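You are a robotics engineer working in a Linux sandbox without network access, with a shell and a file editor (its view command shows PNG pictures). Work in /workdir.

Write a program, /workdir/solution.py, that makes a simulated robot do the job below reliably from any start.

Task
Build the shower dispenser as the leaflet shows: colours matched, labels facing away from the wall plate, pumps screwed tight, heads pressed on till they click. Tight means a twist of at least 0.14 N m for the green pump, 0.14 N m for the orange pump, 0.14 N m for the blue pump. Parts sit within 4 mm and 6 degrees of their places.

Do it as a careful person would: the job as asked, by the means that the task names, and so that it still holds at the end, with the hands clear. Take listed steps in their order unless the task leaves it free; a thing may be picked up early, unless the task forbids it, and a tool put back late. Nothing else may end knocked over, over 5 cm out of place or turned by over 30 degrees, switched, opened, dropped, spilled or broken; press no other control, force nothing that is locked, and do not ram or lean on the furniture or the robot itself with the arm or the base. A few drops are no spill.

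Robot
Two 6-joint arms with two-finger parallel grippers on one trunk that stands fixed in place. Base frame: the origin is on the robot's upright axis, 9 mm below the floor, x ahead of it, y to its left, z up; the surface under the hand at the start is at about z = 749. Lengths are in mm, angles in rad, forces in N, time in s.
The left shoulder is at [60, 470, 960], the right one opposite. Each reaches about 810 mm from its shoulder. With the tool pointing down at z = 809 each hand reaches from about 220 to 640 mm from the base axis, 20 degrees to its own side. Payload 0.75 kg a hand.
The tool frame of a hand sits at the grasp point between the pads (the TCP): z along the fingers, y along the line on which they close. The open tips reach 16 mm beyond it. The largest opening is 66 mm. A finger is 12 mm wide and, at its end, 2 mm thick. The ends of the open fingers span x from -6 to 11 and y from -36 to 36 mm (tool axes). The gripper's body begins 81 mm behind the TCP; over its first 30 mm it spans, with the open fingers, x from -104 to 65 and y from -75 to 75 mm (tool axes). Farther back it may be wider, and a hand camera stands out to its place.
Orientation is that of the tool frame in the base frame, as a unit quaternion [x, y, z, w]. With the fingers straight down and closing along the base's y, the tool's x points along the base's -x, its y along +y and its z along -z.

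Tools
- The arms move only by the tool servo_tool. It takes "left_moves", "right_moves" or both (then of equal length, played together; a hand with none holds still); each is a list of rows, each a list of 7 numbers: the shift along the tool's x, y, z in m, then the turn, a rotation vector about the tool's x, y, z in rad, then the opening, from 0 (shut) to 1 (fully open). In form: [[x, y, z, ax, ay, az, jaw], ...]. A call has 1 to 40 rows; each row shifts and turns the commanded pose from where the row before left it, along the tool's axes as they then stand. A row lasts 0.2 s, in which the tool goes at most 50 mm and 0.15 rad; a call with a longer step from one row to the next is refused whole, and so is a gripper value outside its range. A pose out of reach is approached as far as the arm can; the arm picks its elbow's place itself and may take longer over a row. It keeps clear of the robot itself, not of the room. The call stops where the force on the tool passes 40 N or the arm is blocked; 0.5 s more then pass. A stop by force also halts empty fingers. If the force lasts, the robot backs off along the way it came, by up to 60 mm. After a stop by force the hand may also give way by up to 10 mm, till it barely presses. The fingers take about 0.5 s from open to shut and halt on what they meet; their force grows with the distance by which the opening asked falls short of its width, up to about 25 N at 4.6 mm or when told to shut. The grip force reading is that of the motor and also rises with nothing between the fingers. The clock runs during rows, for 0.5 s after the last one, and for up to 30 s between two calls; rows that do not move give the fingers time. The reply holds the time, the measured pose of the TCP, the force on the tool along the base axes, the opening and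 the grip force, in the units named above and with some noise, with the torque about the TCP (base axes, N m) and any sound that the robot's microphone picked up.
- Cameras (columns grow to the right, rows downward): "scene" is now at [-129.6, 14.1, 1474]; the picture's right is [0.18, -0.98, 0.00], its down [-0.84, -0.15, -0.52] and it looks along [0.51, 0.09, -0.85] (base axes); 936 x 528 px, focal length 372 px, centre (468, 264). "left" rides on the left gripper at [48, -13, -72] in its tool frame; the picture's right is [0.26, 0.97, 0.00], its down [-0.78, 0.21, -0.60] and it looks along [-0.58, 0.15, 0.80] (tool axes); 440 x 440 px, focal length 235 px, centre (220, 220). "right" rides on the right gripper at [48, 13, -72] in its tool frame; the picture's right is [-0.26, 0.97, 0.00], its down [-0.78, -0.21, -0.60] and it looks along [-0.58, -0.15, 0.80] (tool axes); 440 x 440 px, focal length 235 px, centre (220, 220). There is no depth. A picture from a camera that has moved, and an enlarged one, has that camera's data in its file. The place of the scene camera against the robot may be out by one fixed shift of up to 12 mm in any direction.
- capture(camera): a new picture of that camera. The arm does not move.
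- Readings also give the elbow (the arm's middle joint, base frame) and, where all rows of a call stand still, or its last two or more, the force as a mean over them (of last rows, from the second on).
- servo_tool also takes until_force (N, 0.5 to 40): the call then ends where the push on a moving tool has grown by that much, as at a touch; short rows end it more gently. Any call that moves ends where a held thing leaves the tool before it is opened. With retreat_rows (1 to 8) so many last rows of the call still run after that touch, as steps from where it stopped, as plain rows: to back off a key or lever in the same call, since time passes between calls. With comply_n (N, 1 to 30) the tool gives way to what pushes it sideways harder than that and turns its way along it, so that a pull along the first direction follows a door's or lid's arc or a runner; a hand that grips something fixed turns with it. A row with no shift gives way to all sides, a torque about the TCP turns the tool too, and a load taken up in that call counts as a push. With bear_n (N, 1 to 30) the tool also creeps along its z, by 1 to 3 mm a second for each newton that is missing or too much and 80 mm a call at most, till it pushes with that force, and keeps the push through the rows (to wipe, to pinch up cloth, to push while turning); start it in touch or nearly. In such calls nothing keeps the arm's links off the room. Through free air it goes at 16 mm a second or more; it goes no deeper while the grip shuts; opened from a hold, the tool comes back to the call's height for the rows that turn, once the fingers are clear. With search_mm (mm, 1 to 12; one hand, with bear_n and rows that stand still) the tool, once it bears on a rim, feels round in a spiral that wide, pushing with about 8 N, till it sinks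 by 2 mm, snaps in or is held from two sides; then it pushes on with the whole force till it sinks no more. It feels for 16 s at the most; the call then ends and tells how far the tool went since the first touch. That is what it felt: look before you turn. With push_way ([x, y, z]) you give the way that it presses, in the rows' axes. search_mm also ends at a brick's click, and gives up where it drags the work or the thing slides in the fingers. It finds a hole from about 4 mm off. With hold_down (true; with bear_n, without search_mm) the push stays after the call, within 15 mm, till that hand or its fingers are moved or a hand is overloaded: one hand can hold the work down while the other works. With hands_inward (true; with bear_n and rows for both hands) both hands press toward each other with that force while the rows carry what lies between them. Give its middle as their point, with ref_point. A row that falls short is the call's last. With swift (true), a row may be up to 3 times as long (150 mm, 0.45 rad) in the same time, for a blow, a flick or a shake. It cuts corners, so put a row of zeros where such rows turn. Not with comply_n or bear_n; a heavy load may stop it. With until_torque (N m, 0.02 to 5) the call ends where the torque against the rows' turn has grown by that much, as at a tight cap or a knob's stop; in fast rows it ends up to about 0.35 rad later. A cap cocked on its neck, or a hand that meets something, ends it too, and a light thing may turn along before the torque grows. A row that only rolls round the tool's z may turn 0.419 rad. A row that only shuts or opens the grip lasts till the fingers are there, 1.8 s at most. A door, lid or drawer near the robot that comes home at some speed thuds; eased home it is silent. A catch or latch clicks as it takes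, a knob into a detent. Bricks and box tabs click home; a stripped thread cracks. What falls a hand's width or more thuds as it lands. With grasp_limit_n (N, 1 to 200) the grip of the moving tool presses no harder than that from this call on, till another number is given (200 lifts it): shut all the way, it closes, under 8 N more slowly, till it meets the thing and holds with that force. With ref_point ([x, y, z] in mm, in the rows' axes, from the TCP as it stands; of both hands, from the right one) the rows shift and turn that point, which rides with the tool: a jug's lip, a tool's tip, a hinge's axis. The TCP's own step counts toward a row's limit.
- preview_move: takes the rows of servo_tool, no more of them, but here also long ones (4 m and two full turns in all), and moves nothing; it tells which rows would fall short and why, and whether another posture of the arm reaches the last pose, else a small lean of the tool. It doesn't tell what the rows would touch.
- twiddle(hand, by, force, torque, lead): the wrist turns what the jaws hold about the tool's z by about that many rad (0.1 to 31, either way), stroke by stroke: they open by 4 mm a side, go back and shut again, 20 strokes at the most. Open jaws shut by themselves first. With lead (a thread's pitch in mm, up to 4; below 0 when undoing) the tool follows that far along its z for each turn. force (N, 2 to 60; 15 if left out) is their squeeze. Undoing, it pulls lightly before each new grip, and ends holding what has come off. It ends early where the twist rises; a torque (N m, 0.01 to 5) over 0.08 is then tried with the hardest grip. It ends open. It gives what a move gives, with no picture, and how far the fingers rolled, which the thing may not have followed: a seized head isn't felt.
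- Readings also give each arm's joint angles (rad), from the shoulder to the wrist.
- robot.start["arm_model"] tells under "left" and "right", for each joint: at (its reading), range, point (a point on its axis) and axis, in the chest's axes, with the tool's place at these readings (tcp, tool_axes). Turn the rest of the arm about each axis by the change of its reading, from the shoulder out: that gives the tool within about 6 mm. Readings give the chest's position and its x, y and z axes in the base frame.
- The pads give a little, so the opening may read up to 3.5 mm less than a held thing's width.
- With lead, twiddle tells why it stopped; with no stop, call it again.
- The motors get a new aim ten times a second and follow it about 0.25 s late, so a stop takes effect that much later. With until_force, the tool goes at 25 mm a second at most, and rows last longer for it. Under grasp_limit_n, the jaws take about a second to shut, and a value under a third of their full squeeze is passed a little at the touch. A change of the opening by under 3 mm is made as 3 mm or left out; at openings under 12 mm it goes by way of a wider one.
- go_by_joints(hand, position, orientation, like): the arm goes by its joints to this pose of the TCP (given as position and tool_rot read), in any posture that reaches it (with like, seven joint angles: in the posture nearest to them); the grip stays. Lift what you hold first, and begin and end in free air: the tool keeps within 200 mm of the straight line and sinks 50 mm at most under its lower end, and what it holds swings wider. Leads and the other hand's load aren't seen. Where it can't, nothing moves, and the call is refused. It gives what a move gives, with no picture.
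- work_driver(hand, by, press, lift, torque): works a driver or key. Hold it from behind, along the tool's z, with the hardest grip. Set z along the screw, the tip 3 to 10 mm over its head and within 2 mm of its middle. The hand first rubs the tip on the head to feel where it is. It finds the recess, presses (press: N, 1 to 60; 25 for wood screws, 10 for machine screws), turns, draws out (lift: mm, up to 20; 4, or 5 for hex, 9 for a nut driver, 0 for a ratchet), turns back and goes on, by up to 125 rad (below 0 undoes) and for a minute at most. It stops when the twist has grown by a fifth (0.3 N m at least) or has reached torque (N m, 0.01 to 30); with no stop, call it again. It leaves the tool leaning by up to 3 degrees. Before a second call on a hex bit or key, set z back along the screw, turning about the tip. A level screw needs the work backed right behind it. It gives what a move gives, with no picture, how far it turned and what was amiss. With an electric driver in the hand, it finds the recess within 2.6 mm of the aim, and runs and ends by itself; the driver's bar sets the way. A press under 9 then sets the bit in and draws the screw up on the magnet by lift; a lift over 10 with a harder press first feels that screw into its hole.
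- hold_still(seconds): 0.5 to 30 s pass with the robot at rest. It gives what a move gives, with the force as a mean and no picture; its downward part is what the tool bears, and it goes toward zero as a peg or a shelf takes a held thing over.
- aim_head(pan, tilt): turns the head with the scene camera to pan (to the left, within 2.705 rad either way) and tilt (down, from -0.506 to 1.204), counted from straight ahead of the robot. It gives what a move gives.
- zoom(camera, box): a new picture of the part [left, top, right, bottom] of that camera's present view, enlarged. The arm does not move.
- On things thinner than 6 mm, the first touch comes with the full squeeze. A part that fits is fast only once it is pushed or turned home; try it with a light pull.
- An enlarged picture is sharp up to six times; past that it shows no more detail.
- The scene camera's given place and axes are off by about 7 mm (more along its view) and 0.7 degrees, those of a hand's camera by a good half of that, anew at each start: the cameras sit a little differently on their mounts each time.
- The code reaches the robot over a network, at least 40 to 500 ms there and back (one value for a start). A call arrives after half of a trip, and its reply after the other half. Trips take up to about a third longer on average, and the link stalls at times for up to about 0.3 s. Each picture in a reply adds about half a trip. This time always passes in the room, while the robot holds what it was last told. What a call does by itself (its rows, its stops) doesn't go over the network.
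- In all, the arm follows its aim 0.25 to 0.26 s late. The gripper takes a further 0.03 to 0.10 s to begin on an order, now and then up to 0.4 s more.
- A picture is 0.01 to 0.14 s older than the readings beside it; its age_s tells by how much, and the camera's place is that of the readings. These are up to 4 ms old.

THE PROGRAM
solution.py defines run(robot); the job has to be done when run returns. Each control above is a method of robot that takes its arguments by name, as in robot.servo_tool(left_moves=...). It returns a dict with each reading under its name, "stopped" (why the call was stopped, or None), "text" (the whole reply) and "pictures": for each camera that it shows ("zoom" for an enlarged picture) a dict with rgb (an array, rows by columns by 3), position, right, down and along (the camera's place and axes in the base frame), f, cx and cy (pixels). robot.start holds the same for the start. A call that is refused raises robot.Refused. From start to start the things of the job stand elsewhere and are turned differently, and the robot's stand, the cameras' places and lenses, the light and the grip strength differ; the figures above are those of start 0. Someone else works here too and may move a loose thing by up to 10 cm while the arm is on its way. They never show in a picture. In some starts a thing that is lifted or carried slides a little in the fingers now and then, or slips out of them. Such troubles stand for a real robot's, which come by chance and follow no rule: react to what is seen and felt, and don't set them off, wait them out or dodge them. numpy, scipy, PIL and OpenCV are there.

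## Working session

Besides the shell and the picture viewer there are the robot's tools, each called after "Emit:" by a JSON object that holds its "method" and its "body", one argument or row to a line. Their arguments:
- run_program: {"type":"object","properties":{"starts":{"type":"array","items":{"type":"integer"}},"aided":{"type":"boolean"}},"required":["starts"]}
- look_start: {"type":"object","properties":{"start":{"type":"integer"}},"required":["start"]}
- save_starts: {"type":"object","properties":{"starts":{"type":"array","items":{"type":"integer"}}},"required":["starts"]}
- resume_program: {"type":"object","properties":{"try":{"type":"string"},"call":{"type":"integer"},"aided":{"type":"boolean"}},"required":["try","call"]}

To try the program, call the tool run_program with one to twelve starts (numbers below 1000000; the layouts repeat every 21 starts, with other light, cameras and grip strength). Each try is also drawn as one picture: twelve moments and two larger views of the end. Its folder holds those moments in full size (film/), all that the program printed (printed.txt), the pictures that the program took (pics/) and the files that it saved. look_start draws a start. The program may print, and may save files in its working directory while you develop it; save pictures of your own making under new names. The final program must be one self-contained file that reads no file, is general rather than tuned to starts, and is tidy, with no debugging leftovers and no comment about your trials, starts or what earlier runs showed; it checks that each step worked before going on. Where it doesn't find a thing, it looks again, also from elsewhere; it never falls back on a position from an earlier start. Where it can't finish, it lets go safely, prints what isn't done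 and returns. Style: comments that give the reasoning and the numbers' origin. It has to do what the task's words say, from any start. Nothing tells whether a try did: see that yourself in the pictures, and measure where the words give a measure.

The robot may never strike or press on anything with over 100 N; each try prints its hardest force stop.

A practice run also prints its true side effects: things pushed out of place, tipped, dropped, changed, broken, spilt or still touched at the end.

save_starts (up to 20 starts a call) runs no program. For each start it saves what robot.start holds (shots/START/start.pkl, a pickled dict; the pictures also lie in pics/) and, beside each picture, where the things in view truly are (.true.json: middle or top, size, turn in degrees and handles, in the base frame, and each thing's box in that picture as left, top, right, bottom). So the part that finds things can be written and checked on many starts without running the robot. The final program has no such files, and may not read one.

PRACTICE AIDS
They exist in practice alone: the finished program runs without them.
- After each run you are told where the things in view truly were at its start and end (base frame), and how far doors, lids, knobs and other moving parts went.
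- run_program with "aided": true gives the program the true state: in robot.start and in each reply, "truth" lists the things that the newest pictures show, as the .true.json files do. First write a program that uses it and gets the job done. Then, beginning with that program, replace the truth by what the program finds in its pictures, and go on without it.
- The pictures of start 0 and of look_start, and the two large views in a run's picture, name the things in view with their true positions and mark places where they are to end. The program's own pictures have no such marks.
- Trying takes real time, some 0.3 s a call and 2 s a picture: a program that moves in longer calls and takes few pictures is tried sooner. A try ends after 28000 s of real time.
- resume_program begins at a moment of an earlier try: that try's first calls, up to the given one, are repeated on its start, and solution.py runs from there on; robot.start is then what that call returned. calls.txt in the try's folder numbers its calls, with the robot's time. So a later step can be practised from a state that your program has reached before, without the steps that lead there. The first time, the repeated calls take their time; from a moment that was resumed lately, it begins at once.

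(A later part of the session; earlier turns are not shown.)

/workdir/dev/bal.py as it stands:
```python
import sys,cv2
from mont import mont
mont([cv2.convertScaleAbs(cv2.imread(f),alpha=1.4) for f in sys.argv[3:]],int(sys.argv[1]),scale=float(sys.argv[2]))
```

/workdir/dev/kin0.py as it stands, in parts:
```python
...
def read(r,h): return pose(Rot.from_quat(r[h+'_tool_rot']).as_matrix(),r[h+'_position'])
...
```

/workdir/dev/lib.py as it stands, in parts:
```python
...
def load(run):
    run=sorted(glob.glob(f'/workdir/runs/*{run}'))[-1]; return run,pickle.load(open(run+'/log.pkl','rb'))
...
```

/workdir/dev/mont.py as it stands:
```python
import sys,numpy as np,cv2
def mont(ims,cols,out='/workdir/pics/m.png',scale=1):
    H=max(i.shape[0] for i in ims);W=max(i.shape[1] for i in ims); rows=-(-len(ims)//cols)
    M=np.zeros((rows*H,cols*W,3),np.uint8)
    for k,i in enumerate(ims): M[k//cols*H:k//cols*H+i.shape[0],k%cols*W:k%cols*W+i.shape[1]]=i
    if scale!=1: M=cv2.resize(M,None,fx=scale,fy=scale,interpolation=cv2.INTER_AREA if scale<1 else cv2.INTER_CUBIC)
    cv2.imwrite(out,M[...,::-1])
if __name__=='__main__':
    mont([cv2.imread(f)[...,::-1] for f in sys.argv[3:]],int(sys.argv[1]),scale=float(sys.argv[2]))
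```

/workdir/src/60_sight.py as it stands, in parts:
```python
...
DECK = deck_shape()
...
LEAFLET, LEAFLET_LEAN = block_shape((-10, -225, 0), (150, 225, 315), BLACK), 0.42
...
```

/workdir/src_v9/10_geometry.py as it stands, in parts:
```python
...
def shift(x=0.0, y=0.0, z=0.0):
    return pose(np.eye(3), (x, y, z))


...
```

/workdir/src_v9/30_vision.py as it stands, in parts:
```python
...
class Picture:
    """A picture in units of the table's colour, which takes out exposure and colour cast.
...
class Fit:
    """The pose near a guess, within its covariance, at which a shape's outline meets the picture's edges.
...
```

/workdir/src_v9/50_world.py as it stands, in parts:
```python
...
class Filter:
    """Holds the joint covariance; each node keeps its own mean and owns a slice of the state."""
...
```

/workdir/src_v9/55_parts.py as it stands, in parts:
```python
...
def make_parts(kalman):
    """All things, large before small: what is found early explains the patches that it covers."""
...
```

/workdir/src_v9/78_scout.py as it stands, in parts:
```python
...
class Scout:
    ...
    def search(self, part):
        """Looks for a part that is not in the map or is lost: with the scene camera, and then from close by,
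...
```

Emit:
{"method": "run_program", "body": {
  "starts": [95,96,98,99,100,101,102,103,105,106]
}}

```text
start 95: the program ran to its end; ended at 1572 s after 890 calls; force stops 0; side effects: none; picture: runs/071_start95/film.png
truly, at the start (base frame, mm): dispenser bracket middle [462.0, 2.0, 771.0], turned 166.0 degrees; shampoo bottle middle [575.0, 156.0, 808.0], turned 62.0 degrees; green collar middle [450.0, 404.0, 740.0], turned -26.0 degrees; conditioner bottle middle [620.0, 275.0, 808.0], turned -9.0 degrees; orange collar middle [450.0, 280.0, 740.0], turned -116.0 degrees; body wash bottle middle [397.0, 189.0, 808.0], turned -67.0 degrees; blue collar middle [342.0, 282.0, 740.0], turned -44.0 degrees; neck plate middle [276.0, 30.0, 744.0], turned -96.0 degrees; green pump middle [553.0, -484.0, 747.0], turned -141.0 degrees; green pump head middle [418.0, -479.0, 745.0], turned 164.0 degrees; orange pump middle [391.0, -222.0, 747.0], turned 139.0 degrees; orange pump head middle [444.0, -230.0, 745.0], turned -86.0 degrees; blue pump middle [358.0, -229.0, 747.0], turned 118.0 degrees; blue pump head middle [566.0, -134.0, 745.0], turned 18.0 degrees
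truly, at the end (base frame, mm): dispenser bracket middle [497.0, 440.0, 771.0], turned 150.0 degrees; shampoo bottle middle [562.0, 404.0, 812.0], turned 148.0 degrees; green collar middle [562.0, 405.0, 863.0], turned -95.0 degrees; conditioner bottle middle [497.0, 442.0, 812.0], turned 148.0 degrees; orange collar middle [497.0, 442.0, 863.0], turned 45.0 degrees; body wash bottle middle [432.0, 480.0, 812.0], turned 149.0 degrees; blue collar middle [432.0, 480.0, 863.0], turned -175.0 degrees; neck plate middle [498.0, 442.0, 851.0], turned 150.0 degrees; green pump middle [562.0, 404.0, 833.0], turned -130.0 degrees; green pump head middle [567.0, 414.0, 908.0], turned 151.0 degrees; orange pump middle [497.0, 442.0, 833.0], turned 6.0 degrees; orange pump head middle [503.0, 452.0, 908.0], turned 150.0 degrees; blue pump middle [432.0, 480.0, 833.0], turned 107.0 degrees; blue pump head middle [438.0, 490.0, 908.0], turned 149.0 degrees
Trying to stand the bracket within reach: the green collar has moved
Trying to put the neck plate on: the plate does not sit right
The dispenser is built.

start 96: the program ran to its end; ended at 1611 s after 891 calls; force stops 0; side effects: none; picture: runs/071_start96/film.png
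truly, at the start (base frame, mm): dispenser bracket middle [394.0, -108.0, 782.0], turned 67.0 degrees; shampoo bottle middle [391.0, 265.0, 819.0], turned -160.0 degrees; green collar middle [272.0, -9.0, 751.0], turned -71.0 degrees; conditioner bottle middle [517.0, 200.0, 819.0], turned 155.0 degrees; orange collar middle [601.0, 355.0, 751.0], turned -54.0 degrees; body wash bottle middle [431.0, 358.0, 819.0], turned 133.0 degrees; neck plate middle [555.0, -110.0, 755.0], turned 82.0 degrees; green pump middle [516.0, -198.0, 765.0], turned 169.0 degrees; green pump head middle [574.0, -412.0, 756.0], turned 117.0 degrees; orange pump middle [316.0, -469.0, 758.0], turned 144.0 degrees; orange pump head middle [284.0, -128.0, 756.0], turned -87.0 degrees; blue pump middle [271.0, -178.0, 758.0], turned -179.0 degrees; blue pump head middle [264.0, -217.0, 755.0], turned 139.0 degrees
truly, at the end (base frame, mm): dispenser bracket middle [412.0, 118.0, 782.0], turned 45.0 degrees; shampoo bottle middle [360.0, 64.0, 823.0], turned 43.0 degrees; green collar middle [360.0, 64.0, 874.0], turned -175.0 degrees; conditioner bottle middle [414.0, 117.0, 823.0], turned 44.0 degrees; orange collar middle [414.0, 117.0, 874.0], turned -92.0 degrees; body wash bottle middle [467.0, 169.0, 823.0], turned 44.0 degrees; blue collar middle [467.0, 169.0, 874.0], turned -11.0 degrees; neck plate middle [414.0, 117.0, 862.0], turned 45.0 degrees; green pump middle [360.0, 64.0, 844.0], turned -97.0 degrees; green pump head middle [368.0, 56.0, 919.0], turned 43.0 degrees; orange pump middle [414.0, 117.0, 844.0], turned -86.0 degrees; orange pump head middle [422.0, 108.0, 919.0], turned 43.0 degrees; blue pump middle [467.0, 169.0, 844.0], turned 116.0 degrees; blue pump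 head middle [475.0, 161.0, 920.0], turned 45.0 degrees
Trying to put the blue pump in: the right arm was stopped: stopped in row 8 (right hand): the held thing left the tool; the commanded pose is now the measured one
Trying to press the blue head on: the blue head has slipped
The dispenser is built.

start 98: the program ran to its end; ended at 1437 s after 783 calls; force stops 0; side effects: none; picture: runs/071_start98/film.png
truly, at the start (base frame, mm): dispenser bracket middle [549.0, -133.0, 776.0], turned -80.0 degrees; shampoo bottle middle [712.0, 101.0, 814.0], turned -23.0 degrees; green collar middle [534.0, 96.0, 746.0], turned -74.0 degrees; conditioner bottle middle [599.0, 262.0, 814.0], turned -12.0 degrees; orange collar middle [421.0, 27.0, 746.0], turned -21.0 degrees; body wash bottle middle [632.0, -78.0, 814.0], turned -135.0 degrees; blue collar middle [306.0, 160.0, 746.0], turned -61.0 degrees; neck plate middle [396.0, -140.0, 749.0], turned -78.0 degrees; green pump middle [672.0, -182.0, 753.0], turned -83.0 degrees; green pump head middle [588.0, -318.0, 750.0], turned -153.0 degrees; orange pump middle [382.0, -196.0, 774.0], turned -144.0 degrees; orange pump head middle [479.0, -391.0, 750.0], turned 14.0 degrees; blue pump middle [479.0, -189.0, 764.0], turned 15.0 degrees; blue pump head middle [436.0, -293.0, 750.0], turned 49.0 degrees
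truly, at the end (base frame, mm): dispenser bracket middle [433.0, -160.0, 776.0], turned -61.0 degrees; shampoo bottle middle [395.0, -96.0, 818.0], turned -61.0 degrees; green collar middle [395.0, -95.0, 869.0], turned -128.0 degrees; conditioner bottle middle [431.0, -161.0, 818.0], turned -62.0 degrees; orange collar middle [431.0, -160.0, 869.0], turned -67.0 degrees; body wash bottle middle [468.0, -227.0, 818.0], turned -62.0 degrees; blue collar middle [467.0, -226.0, 869.0], turned -144.0 degrees; neck plate middle [431.0, -160.0, 856.0], turned 119.0 degrees; green pump middle [395.0, -96.0, 838.0], turned -178.0 degrees; green pump head middle [385.0, -101.0, 914.0], turned -60.0 degrees; orange pump middle [431.0, -161.0, 838.0], turned -85.0 degrees; orange pump head middle [421.0, -167.0, 914.0], turned -59.0 degrees; blue pump middle [468.0, -227.0, 838.0], turned -68.0 degrees; blue pump head middle [458.0, -232.0, 914.0], turned -60.0 degrees
Trying to stand the bracket within reach: no grasp takes the bracket to its place
The dispenser is built.

start 99: the program ran to its end; ended at 1751 s after 884 calls; force stops 0; side effects: none; picture: runs/071_start99/film.png
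truly, at the start (base frame, mm): dispenser bracket middle [482.0, 63.0, 784.0], turned 85.0 degrees; shampoo bottle middle [377.0, 192.0, 822.0], turned -12.0 degrees; green collar middle [586.0, 175.0, 754.0], turned 76.0 degrees; conditioner bottle middle [517.0, 290.0, 822.0], turned -49.0 degrees; orange collar middle [597.0, 45.0, 754.0], turned 45.0 degrees; body wash bottle middle [413.0, 374.0, 822.0], turned 135.0 degrees; blue collar middle [601.0, 284.0, 754.0], turned -140.0 degrees; neck plate middle [343.0, 21.0, 757.0], turned 66.0 degrees; green pump middle [382.0, -494.0, 761.0], turned 171.0 degrees; green pump head middle [461.0, -231.0, 758.0], turned 14.0 degrees; orange pump middle [457.0, -455.0, 761.0], turned -128.0 degrees; orange pump head middle [647.0, -458.0, 758.0], turned 100.0 degrees; blue pump middle [460.0, -267.0, 761.0], turned -148.0 degrees; blue pump head middle [696.0, -339.0, 758.0], turned 13.0 degrees
truly, at the end (base frame, mm): dispenser bracket middle [348.0, 140.0, 784.0], turned -92.0 degrees; shampoo bottle middle [350.0, 216.0, 826.0], turned -92.0 degrees; green collar middle [349.0, 215.0, 877.0], turned -92.0 degrees; conditioner bottle middle [346.0, 141.0, 826.0], turned -92.0 degrees; orange collar middle [346.0, 140.0, 877.0], turned -86.0 degrees; body wash bottle middle [343.0, 65.0, 826.0], turned -93.0 degrees; blue collar middle [343.0, 65.0, 877.0], turned 103.0 degrees; neck plate middle [346.0, 140.0, 864.0], turned -92.0 degrees; green pump middle [350.0, 216.0, 846.0], turned 24.0 degrees; green pump head middle [338.0, 217.0, 922.0], turned -94.0 degrees; orange pump middle [346.0, 141.0, 846.0], turned 180.0 degrees; orange pump head middle [335.0, 142.0, 922.0], turned -93.0 degrees; blue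 pump middle [343.0, 65.0, 846.0], turned -157.0 degrees; blue pump head middle [332.0, 66.0, 922.0], turned -92.0 degrees
The dispenser is built.

start 100: the program ran to its end; ended at 1354 s after 838 calls; force stops 0; side effects: none; picture: runs/071_start100/film.png
truly, at the start (base frame, mm): dispenser bracket middle [576.0, -27.0, 774.0], turned -91.0 degrees; shampoo bottle middle [625.0, 304.0, 811.0], turned 147.0 degrees; green collar middle [312.0, 368.0, 743.0], turned -86.0 degrees; conditioner bottle middle [432.0, 460.0, 811.0], turned 134.0 degrees; orange collar middle [555.0, 367.0, 743.0], turned 93.0 degrees; body wash bottle middle [315.0, 505.0, 811.0], turned 156.0 degrees; blue collar middle [312.0, 286.0, 743.0], turned -70.0 degrees; neck plate middle [457.0, 182.0, 747.0], turned -28.0 degrees; green pump middle [675.0, -310.0, 751.0], turned 44.0 degrees; green pump head middle [599.0, -397.0, 748.0], turned -104.0 degrees; orange pump middle [360.0, -90.0, 751.0], turned 129.0 degrees; orange pump head middle [491.0, -91.0, 748.0], turned 0.0 degrees; blue pump middle [681.0, -378.0, 750.0], turned -53.0 degrees; blue pump head middle [412.0, -72.0, 748.0], turned 179.0 degrees
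truly, at the end (base frame, mm): dispenser bracket middle [451.0, -318.0, 774.0], turned 104.0 degrees; shampoo bottle middle [470.0, -391.0, 815.0], turned 104.0 degrees; green collar middle [469.0, -391.0, 866.0], turned 62.0 degrees; conditioner bottle middle [452.0, -317.0, 815.0], turned 103.0 degrees; orange collar middle [452.0, -317.0, 866.0], turned 31.0 degrees; body wash bottle middle [435.0, -244.0, 815.0], turned 102.0 degrees; blue collar middle [435.0, -245.0, 866.0], turned 2.0 degrees; neck plate middle [452.0, -318.0, 854.0], turned 103.0 degrees; green pump middle [470.0, -391.0, 836.0], turned -87.0 degrees; green pump head middle [481.0, -388.0, 911.0], turned 105.0 degrees; orange pump middle [452.0, -317.0, 836.0], turned 142.0 degrees; orange pump head middle [463.0, -314.0, 911.0], turned 105.0 degrees; blue pump middle [435.0, -244.0, 836.0], turned 65.0 degrees; blue pump head middle [446.0, -241.0, 911.0], turned 104.0 degrees
The dispenser is built.

start 101: the program ran to its end; ended at 1294 s after 817 calls; force stops 0; side effects: none; picture: runs/071_start101/film.png
truly, at the start (base frame, mm): dispenser bracket middle [523.0, -155.0, 774.0], turned -103.0 degrees; shampoo bottle middle [551.0, 264.0, 811.0], turned 175.0 degrees; green collar middle [419.0, 224.0, 743.0], turned 150.0 degrees; conditioner bottle middle [657.0, 280.0, 811.0], turned 162.0 degrees; orange collar middle [429.0, 137.0, 743.0], turned -19.0 degrees; body wash bottle middle [725.0, 108.0, 811.0], turned 159.0 degrees; blue collar middle [544.0, 153.0, 743.0], turned 87.0 degrees; neck plate middle [437.0, -70.0, 747.0], turned 92.0 degrees; green pump middle [298.0, -358.0, 751.0], turned 174.0 degrees; green pump head middle [570.0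, -268.0, 748.0], turned 86.0 degrees; orange pump middle [619.0, -84.0, 751.0], turned 59.0 degrees; orange pump head middle [309.0, -530.0, 748.0], turned 44.0 degrees; blue pump middle [305.0, -216.0, 751.0], turned 172.0 degrees; blue pump head middle [621.0, -298.0, 748.0], turned -3.0 degrees
truly, at the end (base frame, mm): dispenser bracket middle [430.0, -264.0, 774.0], turned 74.0 degrees; shampoo bottle middle [412.0, -336.0, 815.0], turned 73.0 degrees; green collar middle [411.0, -336.0, 866.0], turned 59.0 degrees; conditioner bottle middle [432.0, -264.0, 815.0], turned 74.0 degrees; orange collar middle [432.0, -264.0, 866.0], turned 27.0 degrees; body wash bottle middle [453.0, -192.0, 815.0], turned 73.0 degrees; blue collar middle [453.0, -192.0, 866.0], turned 56.0 degrees; neck plate middle [432.0, -263.0, 854.0], turned 74.0 degrees; green pump middle [412.0, -336.0, 836.0], turned -110.0 degrees; green pump head middle [423.0, -339.0, 911.0], turned 76.0 degrees; orange pump middle [432.0, -264.0, 836.0], turned 121.0 degrees; orange pump head middle [443.0, -267.0, 911.0], turned 74.0 degrees; blue pump middle [453.0, -192.0, 836.0], turned 122.0 degrees; blue pump head middle [464.0, -195.0, 912.0], turned 74.0 degrees
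The dispenser is built.

start 102: the program ran to its end; ended at 1495 s after 880 calls; force stops 0; side effects: none; picture: runs/071_start102/film.png
truly, at the start (base frame, mm): dispenser bracket middle [423.0, -58.0, 785.0], turned -107.0 degrees; shampoo bottle middle [329.0, 83.0, 822.0], turned -73.0 degrees; green collar middle [595.0, -18.0, 754.0], turned -96.0 degrees; conditioner bottle middle [628.0, 296.0, 822.0], turned 107.0 degrees; orange collar middle [591.0, 62.0, 754.0], turned 20.0 degrees; body wash bottle middle [433.0, 145.0, 822.0], turned 163.0 degrees; neck plate middle [307.0, -107.0, 758.0], turned -96.0 degrees; green pump middle [458.0, -574.0, 761.0], turned 141.0 degrees; green pump head middle [354.0, -275.0, 759.0], turned 78.0 degrees; orange pump middle [475.0, -119.0, 762.0], turned -131.0 degrees; orange pump head middle [287.0, -273.0, 759.0], turned 95.0 degrees; blue pump middle [499.0, -200.0, 762.0], turned 17.0 degrees; blue pump head middle [481.0, -387.0, 759.0], turned -112.0 degrees; dispenser leaflet middle [745.0, -177.0, 883.0], turned -104.0 degrees
truly, at the end (base frame, mm): dispenser bracket middle [439.0, 276.0, 785.0], turned -15.0 degrees; shampoo bottle middle [365.0, 294.0, 826.0], turned -15.0 degrees; green collar middle [366.0, 294.0, 877.0], turned 158.0 degrees; conditioner bottle middle [439.0, 274.0, 826.0], turned -16.0 degrees; orange collar middle [439.0, 275.0, 877.0], turned -51.0 degrees; body wash bottle middle [510.0, 254.0, 826.0], turned -16.0 degrees; blue collar middle [510.0, 254.0, 877.0], turned 147.0 degrees; neck plate middle [438.0, 275.0, 865.0], turned 164.0 degrees; green pump middle [365.0, 294.0, 847.0], turned -76.0 degrees; green pump head middle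 [362.0, 283.0, 923.0], turned -14.0 degrees; orange pump middle [439.0, 274.0, 847.0], turned 100.0 degrees; orange pump head middle [436.0, 263.0, 922.0], turned -14.0 degrees; blue pump middle [510.0, 254.0, 847.0], turned 110.0 degrees; blue pump head middle [508.0, 243.0, 923.0], turned -14.0 degrees
The dispenser is built.

start 103: the program ran to its end; ended at 1722 s after 948 calls; force stops 0; side effects: none; picture: runs/071_start103/film.png
truly, at the start (base frame, mm): dispenser bracket middle [432.0, -99.0, 783.0], turned 69.0 degrees; shampoo bottle middle [647.0, -60.0, 821.0], turned -80.0 degrees; green collar middle [617.0, 122.0, 753.0], turned 127.0 degrees; conditioner bottle middle [525.0, 181.0, 821.0], turned 13.0 degrees; orange collar middle [516.0, 101.0, 753.0], turned 140.0 degrees; body wash bottle middle [610.0, -183.0, 821.0], turned 162.0 degrees; blue collar middle [461.0, 446.0, 753.0], turned -161.0 degrees; neck plate middle [336.0, 113.0, 756.0], turned 75.0 degrees; green pump middle [278.0, -92.0, 760.0], turned 74.0 degrees; green pump head middle [607.0, -290.0, 757.0], turned -41.0 degrees; orange pump middle [280.0, -200.0, 761.0], turned -121.0 degrees; orange pump head middle [261.0, -370.0, 757.0], turned 17.0 degrees; blue pump middle [379.0, -308.0, 761.0], turned -127.0 degrees; blue pump head middle [507.0, -344.0, 757.0], turned -44.0 degrees
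truly, at the end (base frame, mm): dispenser bracket middle [332.0, 129.0, 783.0], turned 74.0 degrees; shampoo bottle middle [313.0, 56.0, 825.0], turned 75.0 degrees; green collar middle [313.0, 55.0, 872.0], turned -169.0 degrees; conditioner bottle middle [334.0, 128.0, 825.0], turned 74.0 degrees; orange collar middle [334.0, 127.0, 876.0], turned 101.0 degrees; body wash bottle middle [355.0, 200.0, 825.0], turned 74.0 degrees; blue collar middle [354.0, 199.0, 876.0], turned 108.0 degrees; neck plate middle [355.0, 199.0, 863.0], turned -106.0 degrees; green pump middle [313.0, 56.0, 846.0], turned 130.0 degrees; green pump head middle [324.0, 53.0, 921.0], turned 73.0 degrees; orange pump middle [334.0, 128.0, 846.0], turned 43.0 degrees; orange pump head middle [345.0, 124.0, 921.0], turned 74.0 degrees; blue pump middle [355.0, 200.0, 846.0], turned -164.0 degrees; blue pump head middle [366.0, 197.0, 921.0], turned 74.0 degrees
Trying to stand the bracket within reach: the plate has moved
Trying to screw the green pump tight: the dispenser has turned along
Trying to screw the green pump tight: the dispenser has turned along
Trying to screw the green pump tight: the dispenser has turned along
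The dispenser is built.

start 105: the program ran to its end; ended at 1280 s after 788 calls; force stops 0; side effects: none; picture: runs/071_start105/film.png
truly, at the start (base frame, mm): dispenser bracket middle [467.0, 45.0, 777.0], turned -80.0 degrees; shampoo bottle middle [637.0, 193.0, 815.0], turned 9.0 degrees; green collar middle [504.0, 285.0, 747.0], turned -119.0 degrees; conditioner bottle middle [523.0, 372.0, 815.0], turned 148.0 degrees; orange collar middle [550.0, 521.0, 747.0], turned 156.0 degrees; body wash bottle middle [620.0, 100.0, 815.0], turned -71.0 degrees; blue collar middle [622.0, 287.0, 747.0], turned -38.0 degrees; neck plate middle [323.0, 163.0, 750.0], turned -93.0 degrees; green pump middle [266.0, -256.0, 754.0], turned -169.0 degrees; green pump head middle [370.0, -319.0, 751.0], turned -121.0 degrees; orange pump middle [364.0, -23.0, 754.0], turned -8.0 degrees; orange pump head middle [326.0, -242.0, 751.0], turned 128.0 degrees; blue pump middle [478.0, -169.0, 754.0], turned 177.0 degrees; blue pump head middle [306.0, -92.0, 751.0], turned 150.0 degrees
truly, at the end (base frame, mm): dispenser bracket middle [336.0, 180.0, 777.0], turned 88.0 degrees; shampoo bottle middle [336.0, 105.0, 819.0], turned 88.0 degrees; green collar middle [337.0, 105.0, 870.0], turned -156.0 degrees; conditioner bottle middle [338.0, 180.0, 819.0], turned 87.0 degrees; orange collar middle [338.0, 180.0, 870.0], turned 88.0 degrees; body wash bottle middle [340.0, 255.0, 819.0], turned 87.0 degrees; blue collar middle [340.0, 255.0, 870.0], turned 129.0 degrees; neck plate middle [338.0, 180.0, 857.0], turned 89.0 degrees; green pump middle [336.0, 105.0, 839.0], turned -44.0 degrees; green pump head middle [348.0, 104.0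, 915.0], turned 89.0 degrees; orange pump middle [338.0, 180.0, 839.0], turned 158.0 degrees; orange pump head middle [350.0, 180.0, 915.0], turned 89.0 degrees; blue pump middle [340.0, 255.0, 839.0], turned 21.0 degrees; blue pump head middle [351.0, 255.0, 915.0], turned 89.0 degrees
The dispenser is built.

start 106: the program ran to its end; ended at 1468 s after 825 calls; force stops 0; side effects: none; picture: runs/071_start106/film.png
truly, at the start (base frame, mm): dispenser bracket middle [586.0, -101.0, 773.0], turned 116.0 degrees; shampoo bottle middle [566.0, 360.0, 811.0], turned -20.0 degrees; green collar middle [632.0, 240.0, 743.0], turned -168.0 degrees; conditioner bottle middle [548.0, 80.0, 811.0], turned 163.0 degrees; orange collar middle [399.0, 301.0, 743.0], turned -175.0 degrees; body wash bottle middle [451.0, 124.0, 811.0], turned -92.0 degrees; blue collar middle [309.0, 330.0, 743.0], turned 23.0 degrees; neck plate middle [304.0, 81.0, 746.0], turned -86.0 degrees; green pump middle [375.0, -308.0, 750.0], turned 152.0 degrees; green pump head middle [465.0, -212.0, 747.0], turned -39.0 degrees; orange pump middle [365.0, -185.0, 750.0], turned -89.0 degrees; orange pump head middle [455.0, -275.0, 747.0], turned 73.0 degrees; blue pump middle [330.0, -366.0, 750.0], turned 133.0 degrees; blue pump head middle [406.0, -26.0, 747.0], turned 151.0 degrees
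truly, at the end (base frame, mm): dispenser bracket middle [340.0, 123.0, 773.0], turned 88.0 degrees; shampoo bottle middle [339.0, 47.0, 815.0], turned 88.0 degrees; green collar middle [338.0, 47.0, 866.0], turned 128.0 degrees; conditioner bottle middle [341.0, 123.0, 815.0], turned 87.0 degrees; orange collar middle [341.0, 122.0, 866.0], turned -60.0 degrees; body wash bottle middle [345.0, 197.0, 815.0], turned 86.0 degrees; blue collar middle [345.0, 197.0, 866.0], turned 156.0 degrees; neck plate middle [342.0, 122.0, 853.0], turned -93.0 degrees; green pump middle [339.0, 47.0, 835.0], turned -176.0 degrees; green pump head middle [350.0, 47.0, 911.0], turned 88.0 degrees; orange pump middle [341.0, 123.0, 835.0], turned -175.0 degrees; orange pump head middle [353.0, 123.0, 911.0], turned 88.0 degrees; blue pump middle [345.0, 197.0, 835.0], turned 62.0 degrees; blue pump head middle [356.0, 197.0, 911.0], turned 89.0 degrees
Trying to put the blue bottle in: the left arm was stopped: stopped in row 5 (left hand): the held thing left the tool; the commanded pose is now the measured one
The dispenser is built.
```

```bash
cd /workdir; grep -n "plate\|+pl\|STAGE" runs/071_start103/trace.txt | cut -c1-170 | head -50; grep -o "^ *[0-9]* .*look [lrs].* +\?pl:[0-9.!]*" runs/071_start103/trace.txt | awk '{printf "%s%s:%s ", $1,$4,$NF}' | sed 's/pl://g' | cut -c1-2500
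```

```text
20: 29    70   look l +pl:0.83 obo:0.80 pl:0.64 oco:0.75
40: 44   116 STAGE find the parts cpu 25 mem ['247', '247']
43: 47   120 STAGE get at the parts cpu 29 mem ['248', '248']
45: 47   120   ASIDE plate
46: 47   120  plan plate left w 54 at [338.9 103.7 757.9] tilt 0 q [ 0.9  0.6  1.7 -0.   0.8 -0.9] cost 0.4
50: 50   138  plan plate left w 54 at [339.4 104.3 758.5] tilt 0 q [ 0.9  0.6  1.7 -0.   0.8 -0.9] cost 0.1
56: 55   144 SETBACK the plate has moved ['place_bracket', 'put_aside', 'pick', 'grip']
57: 55   144 STAGE setback cpu 31 mem ['248', '248']
61: 62   149   ASIDE plate
62: 62   149  plan plate left w 54 at [319.5 109.4 759.3] tilt 0 q [ 1.   0.6  1.7 -0.   0.8 -0.9] cost 0.5
65: 64   160  plan plate left w 54 at [319.9 109.5 759.5] tilt 0 q [ 1.   0.6  1.7 -0.   0.8 -0.9] cost 0.1
74: 73   171  gripped plate 53.5 of 54 force 26.2
77: 75   172  bring plate relay [510.  330.  741.4] 180
107:103   217 STAGE stand the bracket within reach cpu 39 mem ['251', '251']
171:163   313 STAGE put the green bottle in cpu 49 mem ['252', '252']
215:199   362 STAGE put the orange bottle in cpu 54 mem ['252', '252']
278:253   451 STAGE put the blue bottle in cpu 62 mem ['253', '253']
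279:253   451  plan plate left w 54 at [515.2 329.3 761.2] tilt 10 q [0.3 0.8 1.4 0.  1.1 0.3] cost 0.6
282:255   458  plan plate left w 54 at [515.1 329.3 761.2] tilt 10 q [0.3 0.8 1.4 0.  1.1 0.3] cost 0.1
288:261   465  gripped plate 53.8 of 54 force 25.8
291:263   467  bring plate GOAL [340.1 121.5 849.9] 75
301:272   477   FEED plate [-0.6  1.1 -1.6] 3.7 depth -3.2 12.0 elbow 1.74
304:274   481   STIR plate [ 0.2  0.  -2. ] 4.8 depth -4.3 12.0 elbow 1.74
307:276   485   STIR plate [-3.6 -0.1 -7.8] 12.0 depth -7.9 12.0 elbow 1.75
317:285   494   FEED plate [-1.2  0.2 -5.5] 1.4 depth 3.6 12.0 elbow 1.63
322:289   500   RESULT plate [-0.6 -0.2  0.6 -1.6 -0.5 -0.5]
323:289   500 STAGE put the neck plate on cpu 66 mem ['253', '253']
368:328   565 STAGE put the green collar on cpu 74 mem ['254', '254']
403:357   607 STAGE put the orange collar on cpu 78 mem ['254', '254']
457:402   663 STAGE put the blue collar on cpu 85 mem ['254', '254']
499:437   712 STAGE put the green pump in cpu 93 mem ['262', '222']
536:467   761 STAGE put the orange pump in cpu 100 mem ['262', '235']
595:517   851 STAGE put the blue pump in cpu 117 mem ['290', '264']
609:534   911 STAGE setback cpu 119 mem ['290', '264']
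624:557   980 STAGE setback cpu 125 mem ['290', '274']
638:579  1048 STAGE setback cpu 130 mem ['290', '274']
665:607  1096 STAGE screw the green pump tight cpu 135 mem ['290', '275']
729:671  1234 STAGE screw the orange pump tight cpu 138 mem ['290', '275']
782:728  1365 STAGE screw the blue pump tight cpu 141 mem ['290', '276']
874:804  1482 STAGE press the green head on cpu 156 mem ['290', '277']
970:882  1600 STAGE press the orange head on cpu 171 mem ['290', '278']
1048:947  1717 STAGE press the blue head on cpu 185 mem ['290', '278']
1050:948  1722 STAGE take the left hand away cpu 185 mem ['290', '278']
1051:948  1722 STAGE take the right hand away cpu 185 mem ['290', '278']
29l:0.64 50l:0.77 54l:0.69 62s:0.48 64l:0.64 70l:0.72 75l:0.87 77l:0.83 83l:0.68 110s:0.46 166l:0.33 175l:0.55 180l:0.23!13 189l:0.27 197l:0.25 199l:0.22 221l:0.32 231l:0.21 234l:0.51 255l:0.65 258l:0.70 263l:0.89 265l:0.61 266s:0.30 268l:0.52 269s:0.26 272l:0.53 274l:0.44 276l:0.63 278l:0.60 279s:0.22 285l:0.65 289l:0.50 302l:0.63 303s:0.19 306l:0.22 307s:0.01 308l:0.07 321l:0.45 322l:0.16 324l:0.27 325l:0.23!13 328r:0.18 342l:0.60 343s:0.34 346l:0.34 347s:0.37 348l:0.44 357l:0.60 369l:0.44 370s:0.31 373l:0.62 374s:0.34 375l:0.72 389l:0.62 390s:0.33 391l:0.74 402l:0.41 415r:0.12 416s:0.29 418r:0.11 419s:0.28 426r:0.12 427s:0.29 437r:0.40!23 450l:0.48 451s:0.30 453l:0.45 454s:0.30 459l:0.31 460s:0.25 467l:0.13 499l:0.31 500s:0.28 502l:0.19!20 503s:0.30 508l:0.19 509s:0.32 517l:0.33!24 519l:0.27 530l:0.12 541s:0.31 543l:0.22!16 553l:0.15 564s:0.29 566l:0.13!16 575l:0.19 586s:0.28 588l:0.24!24 606l:0.19 610l:0.36 621l:0.32 631l:0.27 642l:0.31 670l:0.36 673l:0.52 685l:0.24 698l:0.55 711l:0.53 727l:0.48 760l:0.18 761s:0.20 764l:0.38 765s:0.23 766l:0.35 776l:0.23 778l:0.26 779l:0.13 787l:0.17 788l:0.07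 803l:0.19 804l:0.10 836l:0.34 837s:0.19 840l:0.63 841s:0.22 842l:0.57!13 851l:0.63 852s:0.25 853l:0.64 861l:0.43 863l:0.21 864l:0.56 881l:0.23 882l:0.51 917l:0.59 918s:0.27 921l:0.65 922s:0.25 923l:0.74 929l:0.26 931l:0.29 932l:0.65 946l:0.34 947l:0.71 
```

```bash
cd /workdir; sed -n '291,368p' runs/071_start103/trace.txt | cut -c1-190
```

```text
263   467  bring plate GOAL [340.1 121.5 849.9] 75
264   472     mv l   [334. 128. 935.] miss [-0.1 -1.1  0.1] [ 1  4 -6  2  4  5] F [-1  0  3] op 53.8
265   472   look l obo:0.44 pl:0.61 pl:0.61 oco:0.84 in hand [-1.3 -0.1 -0.3  0.  -0.2  0.7]
266   472   look s gbo:0.72 obo:0.49 bbo:0.83 br:0.66 pl:0.30
267   474     mv l   [337. 129. 915.] miss [ 1.8  0.  -0.2] [-2  2 -2 -3 -3 -2] F [ 1 -1  4] op 53.8
268   474   look l obo:0.32 obo:0.31 pl:0.52 pl:0.52 oco:0.84 in hand [-1.4 -0.1  0.2  0.  -0.2  0.9]
269   474   look s gbo:0.75 obo:0.53 bbo:0.82 br:0.61 pl:0.26 LOST ['pl']
270   476     mv l   [334. 130. 908.] miss [-0.5 -0.   0.5] [ 1 -1 -1  0  3 -3] F [ 2 -1  4] op 53.8
271   477     mv l T [334. 129. 901.] miss [-0.5 -0.9  3.6] [ 0 -8  0  5  1 -1] F [ 2 -1 10] op 53.8
272   477   look l pl:0.43 pl:0.53 in hand [ 0.5 -0.2  2.   0.3 -3.5  1.6]
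272   477   FEED plate [-0.6  1.1 -1.6] 3.7 depth -3.2 12.0 elbow 1.74
273   481     mv l T [335. 128. 901.] miss [ 0.8 -0.4  3.6] [-2 -8  0  3 -1  6] F [ 1  1 11] op 53.8
274   481   look l pl:0.44 pl:0.44 in hand [ 0.5 -0.1  1.7  0.4 -4.4  1.5]
274   481   STIR plate [ 0.2  0.  -2. ] 4.8 depth -4.3 12.0 elbow 1.74
275   485     mv l T [332. 130. 896.] miss [-1.2  1.8 -1.5] [-2  0  5  3  3 -4] F [-5  6  1] op 53.8
276   485   look l pl:0.58 pl:0.63 in hand [  1.1  -0.3  -0.    0.8 -11.8   0.8]
276   485   STIR plate [-3.6 -0.1 -7.8] 12.0 depth -7.9 12.0 elbow 1.75
277   487     mv l   [333. 125. 913.] miss [-1.8 -0.5 -1.8] [2 3 1 4 1 6] F [-8 10 -2] op 53.8
278   487   look l obo:0.69 pl:0.61 pl:0.60 oco:0.81 in hand [  0.9  -0.4  -0.2   0.9 -11.6   1. ]
279   487   look s gbo:0.78 bbo:0.79 br:0.62 pl:0.22 LOST ['pl']
280   489     mv l   [335. 124. 909.] miss [ 0.4 -1.3  0.7] [ 2  0 -2 -1 -4  3] F [-6  8  1] op 53.8
281   490     mv l   [336. 127. 908.] miss [ 0.8  0.9 -0.6] [-3  1  1  0  0 -7] F [ 1 -1  1] op 53.8
282   491     mv l   [335. 126. 908.] miss [0.4 0.2 0. ] [ 1  1 -1 -4  1  2] F [-8 11 -3] op 53.8
283   492     mv l   [335. 126. 908.] miss [ 0.1 -0.  -0.1] [ 1  0  0 -2  0  4] F [-7  8 -1] op 53.8
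284   494     mv l T [334. 126. 899.] miss [-0.4 -0.7  1.2] [-4  1 -6 13  8 -7] F [ 1 -2  4] op 53.8
285   494   look l pl:0.61 pl:0.65 in hand [  0.9  -0.2   0.    1.3 -11.6   1.1]
285   494   FEED plate [-1.2  0.2 -5.5] 1.4 depth 3.6 12.0 elbow 1.63
286   496     mv l T [334. 125. 877.] miss [-0.4 -0.6  1.8] [-1 -4  0  6  1  0] F [ 2 -1  4] op 53.8
286   496   DOWN [-0.5 -0.6  2.4]
288   500     mv l   [333. 124. 953.] miss [ 0.2 -0.6  1. ] [ -2   0  -4   5   2 -11] F [ 2 -1 -7] op 65.7
289   500   look l obo:0.64 bbo:0.75 oco:0.83 pl:0.46 pl:0.50
289   500   RESULT plate [-0.6 -0.2  0.6 -1.6 -0.5 -0.5]
289   500 STAGE put the neck plate on cpu 66 mem ['253', '253']
289   500  plan green collar left w 37 at [618.3 123.2 759.7] tilt 30 q [0.5 1.  1.  0.4 0.7 2.3] cost 1.3
290   504     mv l   [603. 147. 841.] miss [0.9 2.8 1.8] [-6 -8 12  9 -9 -5] F [-10   5   3] op 65.7
291   504   look l gco:0.76 gco:0.76
291   504  plan green collar left w 37 at [618.1 123.3 759.7] tilt 30 q [0.5 1.  1.  0.4 0.7 2.3] cost 1.1
292   506     mv l   [606. 135. 796.] miss [-1.2 -0.3 -1. ] [ 3 -3 10 -2 -9  2] F [-13   8   5] op 49.8
293   507     mv l   [608. 134. 790.] miss [-0.3  1.1  0.5] [ 0 -5  7 -4 -3 -1] F [-16   8   4] op 49.8
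294   507   look l gco:0.68
295   508     mv l   [611. 130. 773.] miss [ 0.7  0.6 -1.6] [-2  6 -7  0  4  3] F [-16   9   5] op 49.8
296   510     mv l T [612. 127. 767.] miss [ 1.1 -0.5  0.6] [ -1   5 -12   0   8   1] F [-18   9   4] op 49.8
297   511  gripped green collar 36.0 of 37 force 25.8
298   512     mv l   [611. 126. 801.] miss [ 0.2 -1.4 -0.5] [  1   8 -15  -2  11   0] F [ 18 -10  -8] op 36.0
299   512   look l gco:0.72 gco:0.67 in hand [ 1.   0.2  0.2 -0.1  0.2 -0. ]
299   512  bring green collar GOAL [320.8  49.2 867. ] 15
301   525     mv l   [304.  47. 945.] miss [-0.3  1.2 -2.4] [ 1  4  4 -4  3  7] F [-2  4  2] op 36.0
302   525   look l obo:0.66 br:0.62 pl:0.63 opu:0.76 gco:0.61 gco:0.60 oco:0.82 gbo:0.08 gbo:0.08 LOST ['gbo'] in hand [ 1.1  0.3  0.3  0.  -0.2  0. ]
303   525   look s obo:0.00 br:0.69 pl:0.19 LOST ['obo', 'pl']
304   527     mv l   [305.  44. 934.] miss [ 0.7 -2.3  1.1] [ 0  1 -5 -2 -6 -1] F [ 0 -2  4] op 36.0
305   528     mv l   [267.  26. 935.] miss [-1.9 -0.4 -2. ] [3 3 0 4 0 1] F [-3 14 -2] op 36.0
306   528   look l br:0.39 br:0.39 pl:0.17 pl:0.22 gco:0.68 gco:0.67 gbo:0.40 gbo:0.30 LOST ['pl'] in hand [0.9 0.2 0.4 0.1 0.5 0.1]
307   528   look s obo:0.00 br:0.47 pl:0.01 gbo:0.02 gco:0.00 LOST ['obo', 'pl', 'gbo', 'gco']
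308   528   look l gbo:0.41 gbo:0.41 br:0.36 br:0.38 pl:0.08 pl:0.07 gco:0.56 gco:0.54 LOST ['pl'] in hand [0.7 0.2 0.4 0.1 1.2 0.1]
309   532     mv l   [307.  49. 930.] miss [3.  3.6 3.3] [ -7 -10   5  -2   4   1] F [ 1 -4  4] op 36.0
310   534     mv l   [302.  44. 922.] miss [-0.6 -2.4  1.8] [ 2  1 -8  2  2 -9] F [ 0 -2  5] op 36.0
311   534     mv l   [302.  45. 918.] miss [-1.1 -0.8 -1.4] [ 0 -1  3  6 -8 -3] F [ 0 -1  5] op 36.0
312   536     mv l   [303.  48. 917.] miss [-0.2  1.4 -1.9] [ 2  6  0 -6  8  7] F [0 3 3] op 36.0
313   537     mv l   [303.  46. 917.] miss [ 0.1 -0.2 -0.5] [-1  0  1  1 -3  0] F [ 0 -2  4] op 36.0
314   538     mv l T [304.  45. 917.] miss [ 1.5 -1.6  7.2] [  2  -6 -11 -10  10  -3] F [-2  1  9] op 36.0
315   538   look l gco:0.55 gco:0.57 in hand [0.6 0.2 0.3 0.  1.5 0.1]
315   538   FEED green collar [ 1.1 -0.9  0.1] 0.2 depth -0.2 0 elbow 1.48
316   542     mv l T [302.  49. 910.] miss [0.4 1.1 0.8] [-1  1 -4  1 10 -7] F [-2  5  3] op 35.6
317   542   look l gco:0.35 gco:0.48 in hand [0.6 0.2 0.3 0.  1.5 0.1]
317   542   STIR green collar [-1.3  3.2 -6.9] 1.3 depth 6.6 0 elbow 1.49
318   543     mv l T [304.  45. 899.] miss [ 0.6 -0.4  3. ] [ 1  0 -8 -2 11  0] F [ 0 -2  5] op 35.3
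318   543   DOWN [ 0.5 -0.5  7.6]
320   546     mv l   [284.  41. 972.] miss [-0.7  1.1  1.4] [ 1 -6  6 -2 -1  3] F [ 0 -2 -7] op 48.5
321   546   look l obo:0.75 br:0.61 pl:0.45 gpu:0.65 opu:0.78 oco:0.83 gco:0.19 gco:0.21 LOST ['gco']
322   546   look l gbo:0.56 br:0.66 pl:0.20 pl:0.16 gco:0.11!13 gco:0.09 LOST ['pl', 'gco']
323   551     mv l   [353.  75. 955.] miss [ 2.9 -1.2  2.7] [ -3   9 -24   3  15  -1] F [-11  11   0] op 66.0
324   551   look l gbo:0.38 gbo:0.37 obo:0.67 br:0.43 pl:0.27 pl:0.27 gpu:0.56 opu:0.68 gco:0.21 gco:0.15 LOST ['pl', 'gco']
325   551   look l gbo:0.61 br:0.62 pl:0.11 pl:0.23!13 gpu:0.56 gco:0.40 gco:0.39 LOST ['pl']
326   559     mv l   [ 295.  640. 1058.] miss [-5.4 -1.6 -2. ] [ -5 -15  21  -2  -3   3] F [10  7  3] op 66.0
327   565     mv r   [348.   8. 942.] miss [ 1.3 -2.   1.5] [-4 -5  2 -3  3  8] F [ -9 -12   1] op 66.0
328   565   look r gbo:0.67 obo:0.69 bbo:0.37 bbo:0.39 br:0.41 br:0.40 pl:0.18 pl:0.18 gco:0.50 gco:0.09!14 LOST ['pl']
328   565   RESULT green collar [ 0.1 -1.1 -3.4  0.7 -0.7  0. ]
328   565 STAGE put the green collar on cpu 74 mem ['254', '254']
```

```bash
cd /workdir; python3 dev/bal.py 4 1 runs/071_start103/bal/{268,276,278,285,289,302,306,328}.png
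```

```text
(no output)
```

View /workdir/pics/m.png

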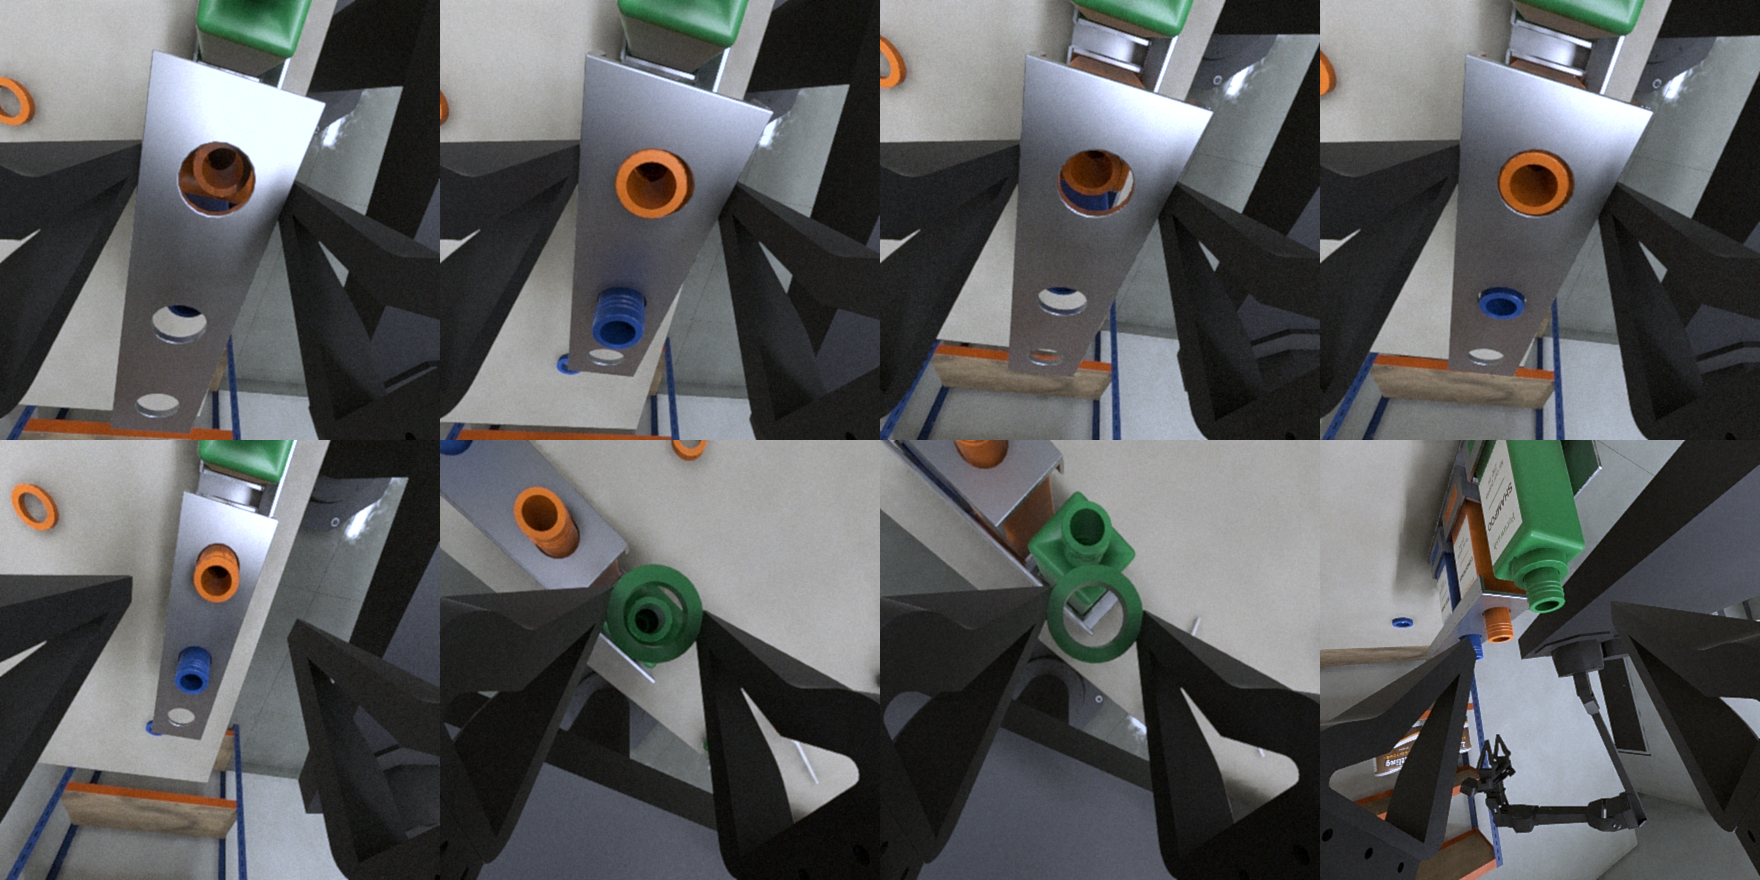

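```bash
cd /workdir; sed -n '/def reframe/,/^$/p' src/50_world.py; cat > dev/alias.py <<'EOF'
import glob,sys,time
for _f in sorted(glob.glob('/workdir/src/*.py'))+['/workdir/dev/hook.py']: exec(compile(open(_f).read(),_f,'exec'))
def trace(*a): pass
parts=make_parts(Filter()); out=[]
for run in sys.argv[2:]:
    R='/workdir/runs/'+run; fits=pickle.load(open(R+'/log.pkl','rb'))['fits']; tr=open(R+'/trace.txt').read()
    def at(s):
        m=re.search(r'(\d+) +\d+ STAGE '+s,tr); return int(m[1]) if m else 1e9
    end={'plate':at('put the neck plate'),'bracket':at('put the green bottle')-8}
    last={}
    for f in fits:
        if f['part'][0] in end and int(f['pic'])<=end[f['part'][0]] and f['seen']>40 and f['quality']>0.42: last[f['pic'],f['part']]=f
    for f in last.values():
        P=Picture(cv2.imread(f"{R}/bal/{f['pic']}.png").astype(np.float32)/120,*f['args'])
        oth=[(parts[n].shape if n else (DECK,LEAFLET)[min(k,1)],T) for k,(n,T) in enumerate(f['others'])]
        r=[]
        for dx in (0,-75,75):
            F=Fit(P,parts[f['part']].shape,f['pose']@shift(x=dx),np.diag(np.array([1,1,.5,.003,.003,.01])**2),oth); r+=[F.quality,F.seen]
        out.append((run,f['pic'],f['cam'],f['part'][0],f['held'],*r))
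pickle.dump(out,open(sys.argv[1],'wb'))
EOF
cd dev; time (python3 alias.py /tmp/a1.pkl 071_start103 071_start95 071_start96 071_start98 071_start99 & python3 alias.py /tmp/a2.pkl 071_start100 071_start101 071_start102 071_start105 071_start106 & python3 alias.py /tmp/a3.pkl 065_start88 065_start89 065_start90 065_start91 065_start92 065_start93 & wait); cat > /tmp/s.py <<'EOF'
import pickle,numpy as np
o=sum((pickle.load(open(f'/tmp/a{k}.pkl','rb')) for k in (1,2,3)),[])
def d(r,c=0.3): m=[r[6+2*k]*(r[5+2*k]-c) for k in range(3)]; return max(m[1:])-m[0],m[0]
print(len(o))
for r in sorted(o,key=lambda r:-d(r)[0])[:40]: print(*r[:5],*['%.2f/%.0f'%(r[5+2*k],r[6+2*k]) for k in range(3)],'%.0f %.0f'%d(r))
print([ (r[1],round(d(r)[0])) for r in o if r[0]=='071_start103' and r[3]=='plate'])
for k in ('plate','bracket'):
  for cam in (('scene',),('left','right')): print(k,cam,np.percentile([d(r)[0] for r in o if r[3]==k and r[2] in cam and not r[4]],[10,25,50,75,90]).round())
EOF
python3 /tmp/s.py
```

```text
    def reframe(self, node, spin):
        """The node is where it was, but its own axes are taken to be turned by this much."""
        self.redefine(node.slot, adjoint(inverse(spin)) @ node.rows)
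        node.local = node.local @ spin

857
071_start103 062 scene plate False 0.49/342 0.25/330 0.85/344 124 65
071_start103 110 scene plate False 0.47/318 0.77/305 0.23/326 88 54
071_start103 064 left plate False 0.64/281 0.75/383 0.58/160 78 96
071_start103 255 left plate False 0.65/318 0.54/203 0.78/392 78 110
071_start103 070 left plate False 0.72/259 0.82/346 0.66/152 71 109
071_start103 083 left plate False 0.68/278 0.76/382 0.62/160 70 105
071_start103 054 left plate False 0.69/228 0.64/124 0.81/315 70 90
071_start103 258 left plate False 0.69/270 0.59/157 0.77/363 65 106
071_start103 263 left plate True 0.72/237 0.62/132 0.77/325 55 99
071_start103 077 left plate True 0.66/222 0.74/300 0.58/127 53 80
071_start103 289 left plate True 0.50/266 0.43/167 0.59/362 51 53
071_start103 075 left plate True 0.69/224 0.78/284 0.63/127 48 88
071_start103 278 left plate True 0.48/237 0.48/143 0.50/317 22 43
071_start103 268 left plate True 0.42/251 0.36/147 0.46/333 21 31
071_start103 265 left plate True 0.49/244 0.47/142 0.50/329 19 47
071_start103 276 left plate True 0.50/165 0.29/109 0.47/268 13 33
071_start103 285 left plate True 0.52/220 0.45/137 0.49/314 9 49
071_start105 090 left bracket True 0.62/124 0.43/113 0.77/101 8 39
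065_start88 136 left bracket False 0.53/112 0.69/84 0.41/98 7 26
065_start90 042 left bracket False 0.55/110 0.53/147 0.57/80 7 28
071_start103 175 left plate False 0.53/55 0.56/73 0.58/52 6 13
071_start101 181 right plate False 0.41/131 0.41/163 0.10/83 5 14
071_start103 272 left plate True 0.42/161 0.19/113 0.39/268 4 20
065_start93 124 right bracket False 0.67/61 0.74/61 0.34/32 4 22
065_start88 031 left bracket False 0.49/83 0.29/62 0.54/78 4 15
071_start96 118 left bracket False 0.74/104 0.74/111 0.63/91 3 46
071_start103 234 left plate False 0.52/66 0.75/38 0.35/102 3 14
065_start89 051 left bracket True 0.74/102 0.57/113 0.78/96 2 44
071_start96 126 left bracket False 0.75/105 0.76/106 0.66/91 2 47
065_start90 137 right bracket False 0.71/64 0.70/68 0.46/25 2 26
071_start105 219 left plate False 0.65/218 0.51/135 0.65/220 1 76
065_start88 146 left bracket False 0.61/90 0.25/68 0.61/96 1 28
065_start89 049 left bracket True 0.72/105 0.47/112 0.80/92 1 45
071_start96 115 left bracket False 0.71/111 0.72/111 0.66/96 1 46
071_start101 161 left plate False 0.77/80 0.33/39 0.77/80 0 38
065_start90 140 right bracket False 0.70/73 0.69/76 0.40/43 0 30
065_start92 114 right bracket True 0.59/67 0.62/61 0.31/85 0 20
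065_start90 146 right bracket False 0.73/81 0.73/81 0.42/51 -0 35
071_start101 126 right plate False 0.72/136 0.61/51 0.73/134 -0 57
071_start100 050 right plate False 0.71/94 0.69/97 0.55/21 -0 38
[('027', -55), ('029', -49), ('050', -50), ('054', 70), ('062', 124), ('064', 78), ('070', 71), ('075', 48), ('077', 53), ('083', 70), ('110', 88), ('175', 6), ('234', 3), ('255', 78), ('258', 65), ('263', 55), ('265', 19), ('268', 21), ('272', 4), ('274', -11), ('276', 13), ('278', 22), ('285', 9), ('289', 51)]
plate ('scene',) [-118. -113.  -94.  -81.  -65.]
plate ('left', 'right') [-67. -52. -29. -16.  -4.]
bracket ('scene',) [-288. -213.  -71.  -61.  -54.]
bracket ('left', 'right') [-124.  -73.  -41.  -25.   -9.]
real	1m55.663s
user	3m42.831s
sys	0m4.049s
```

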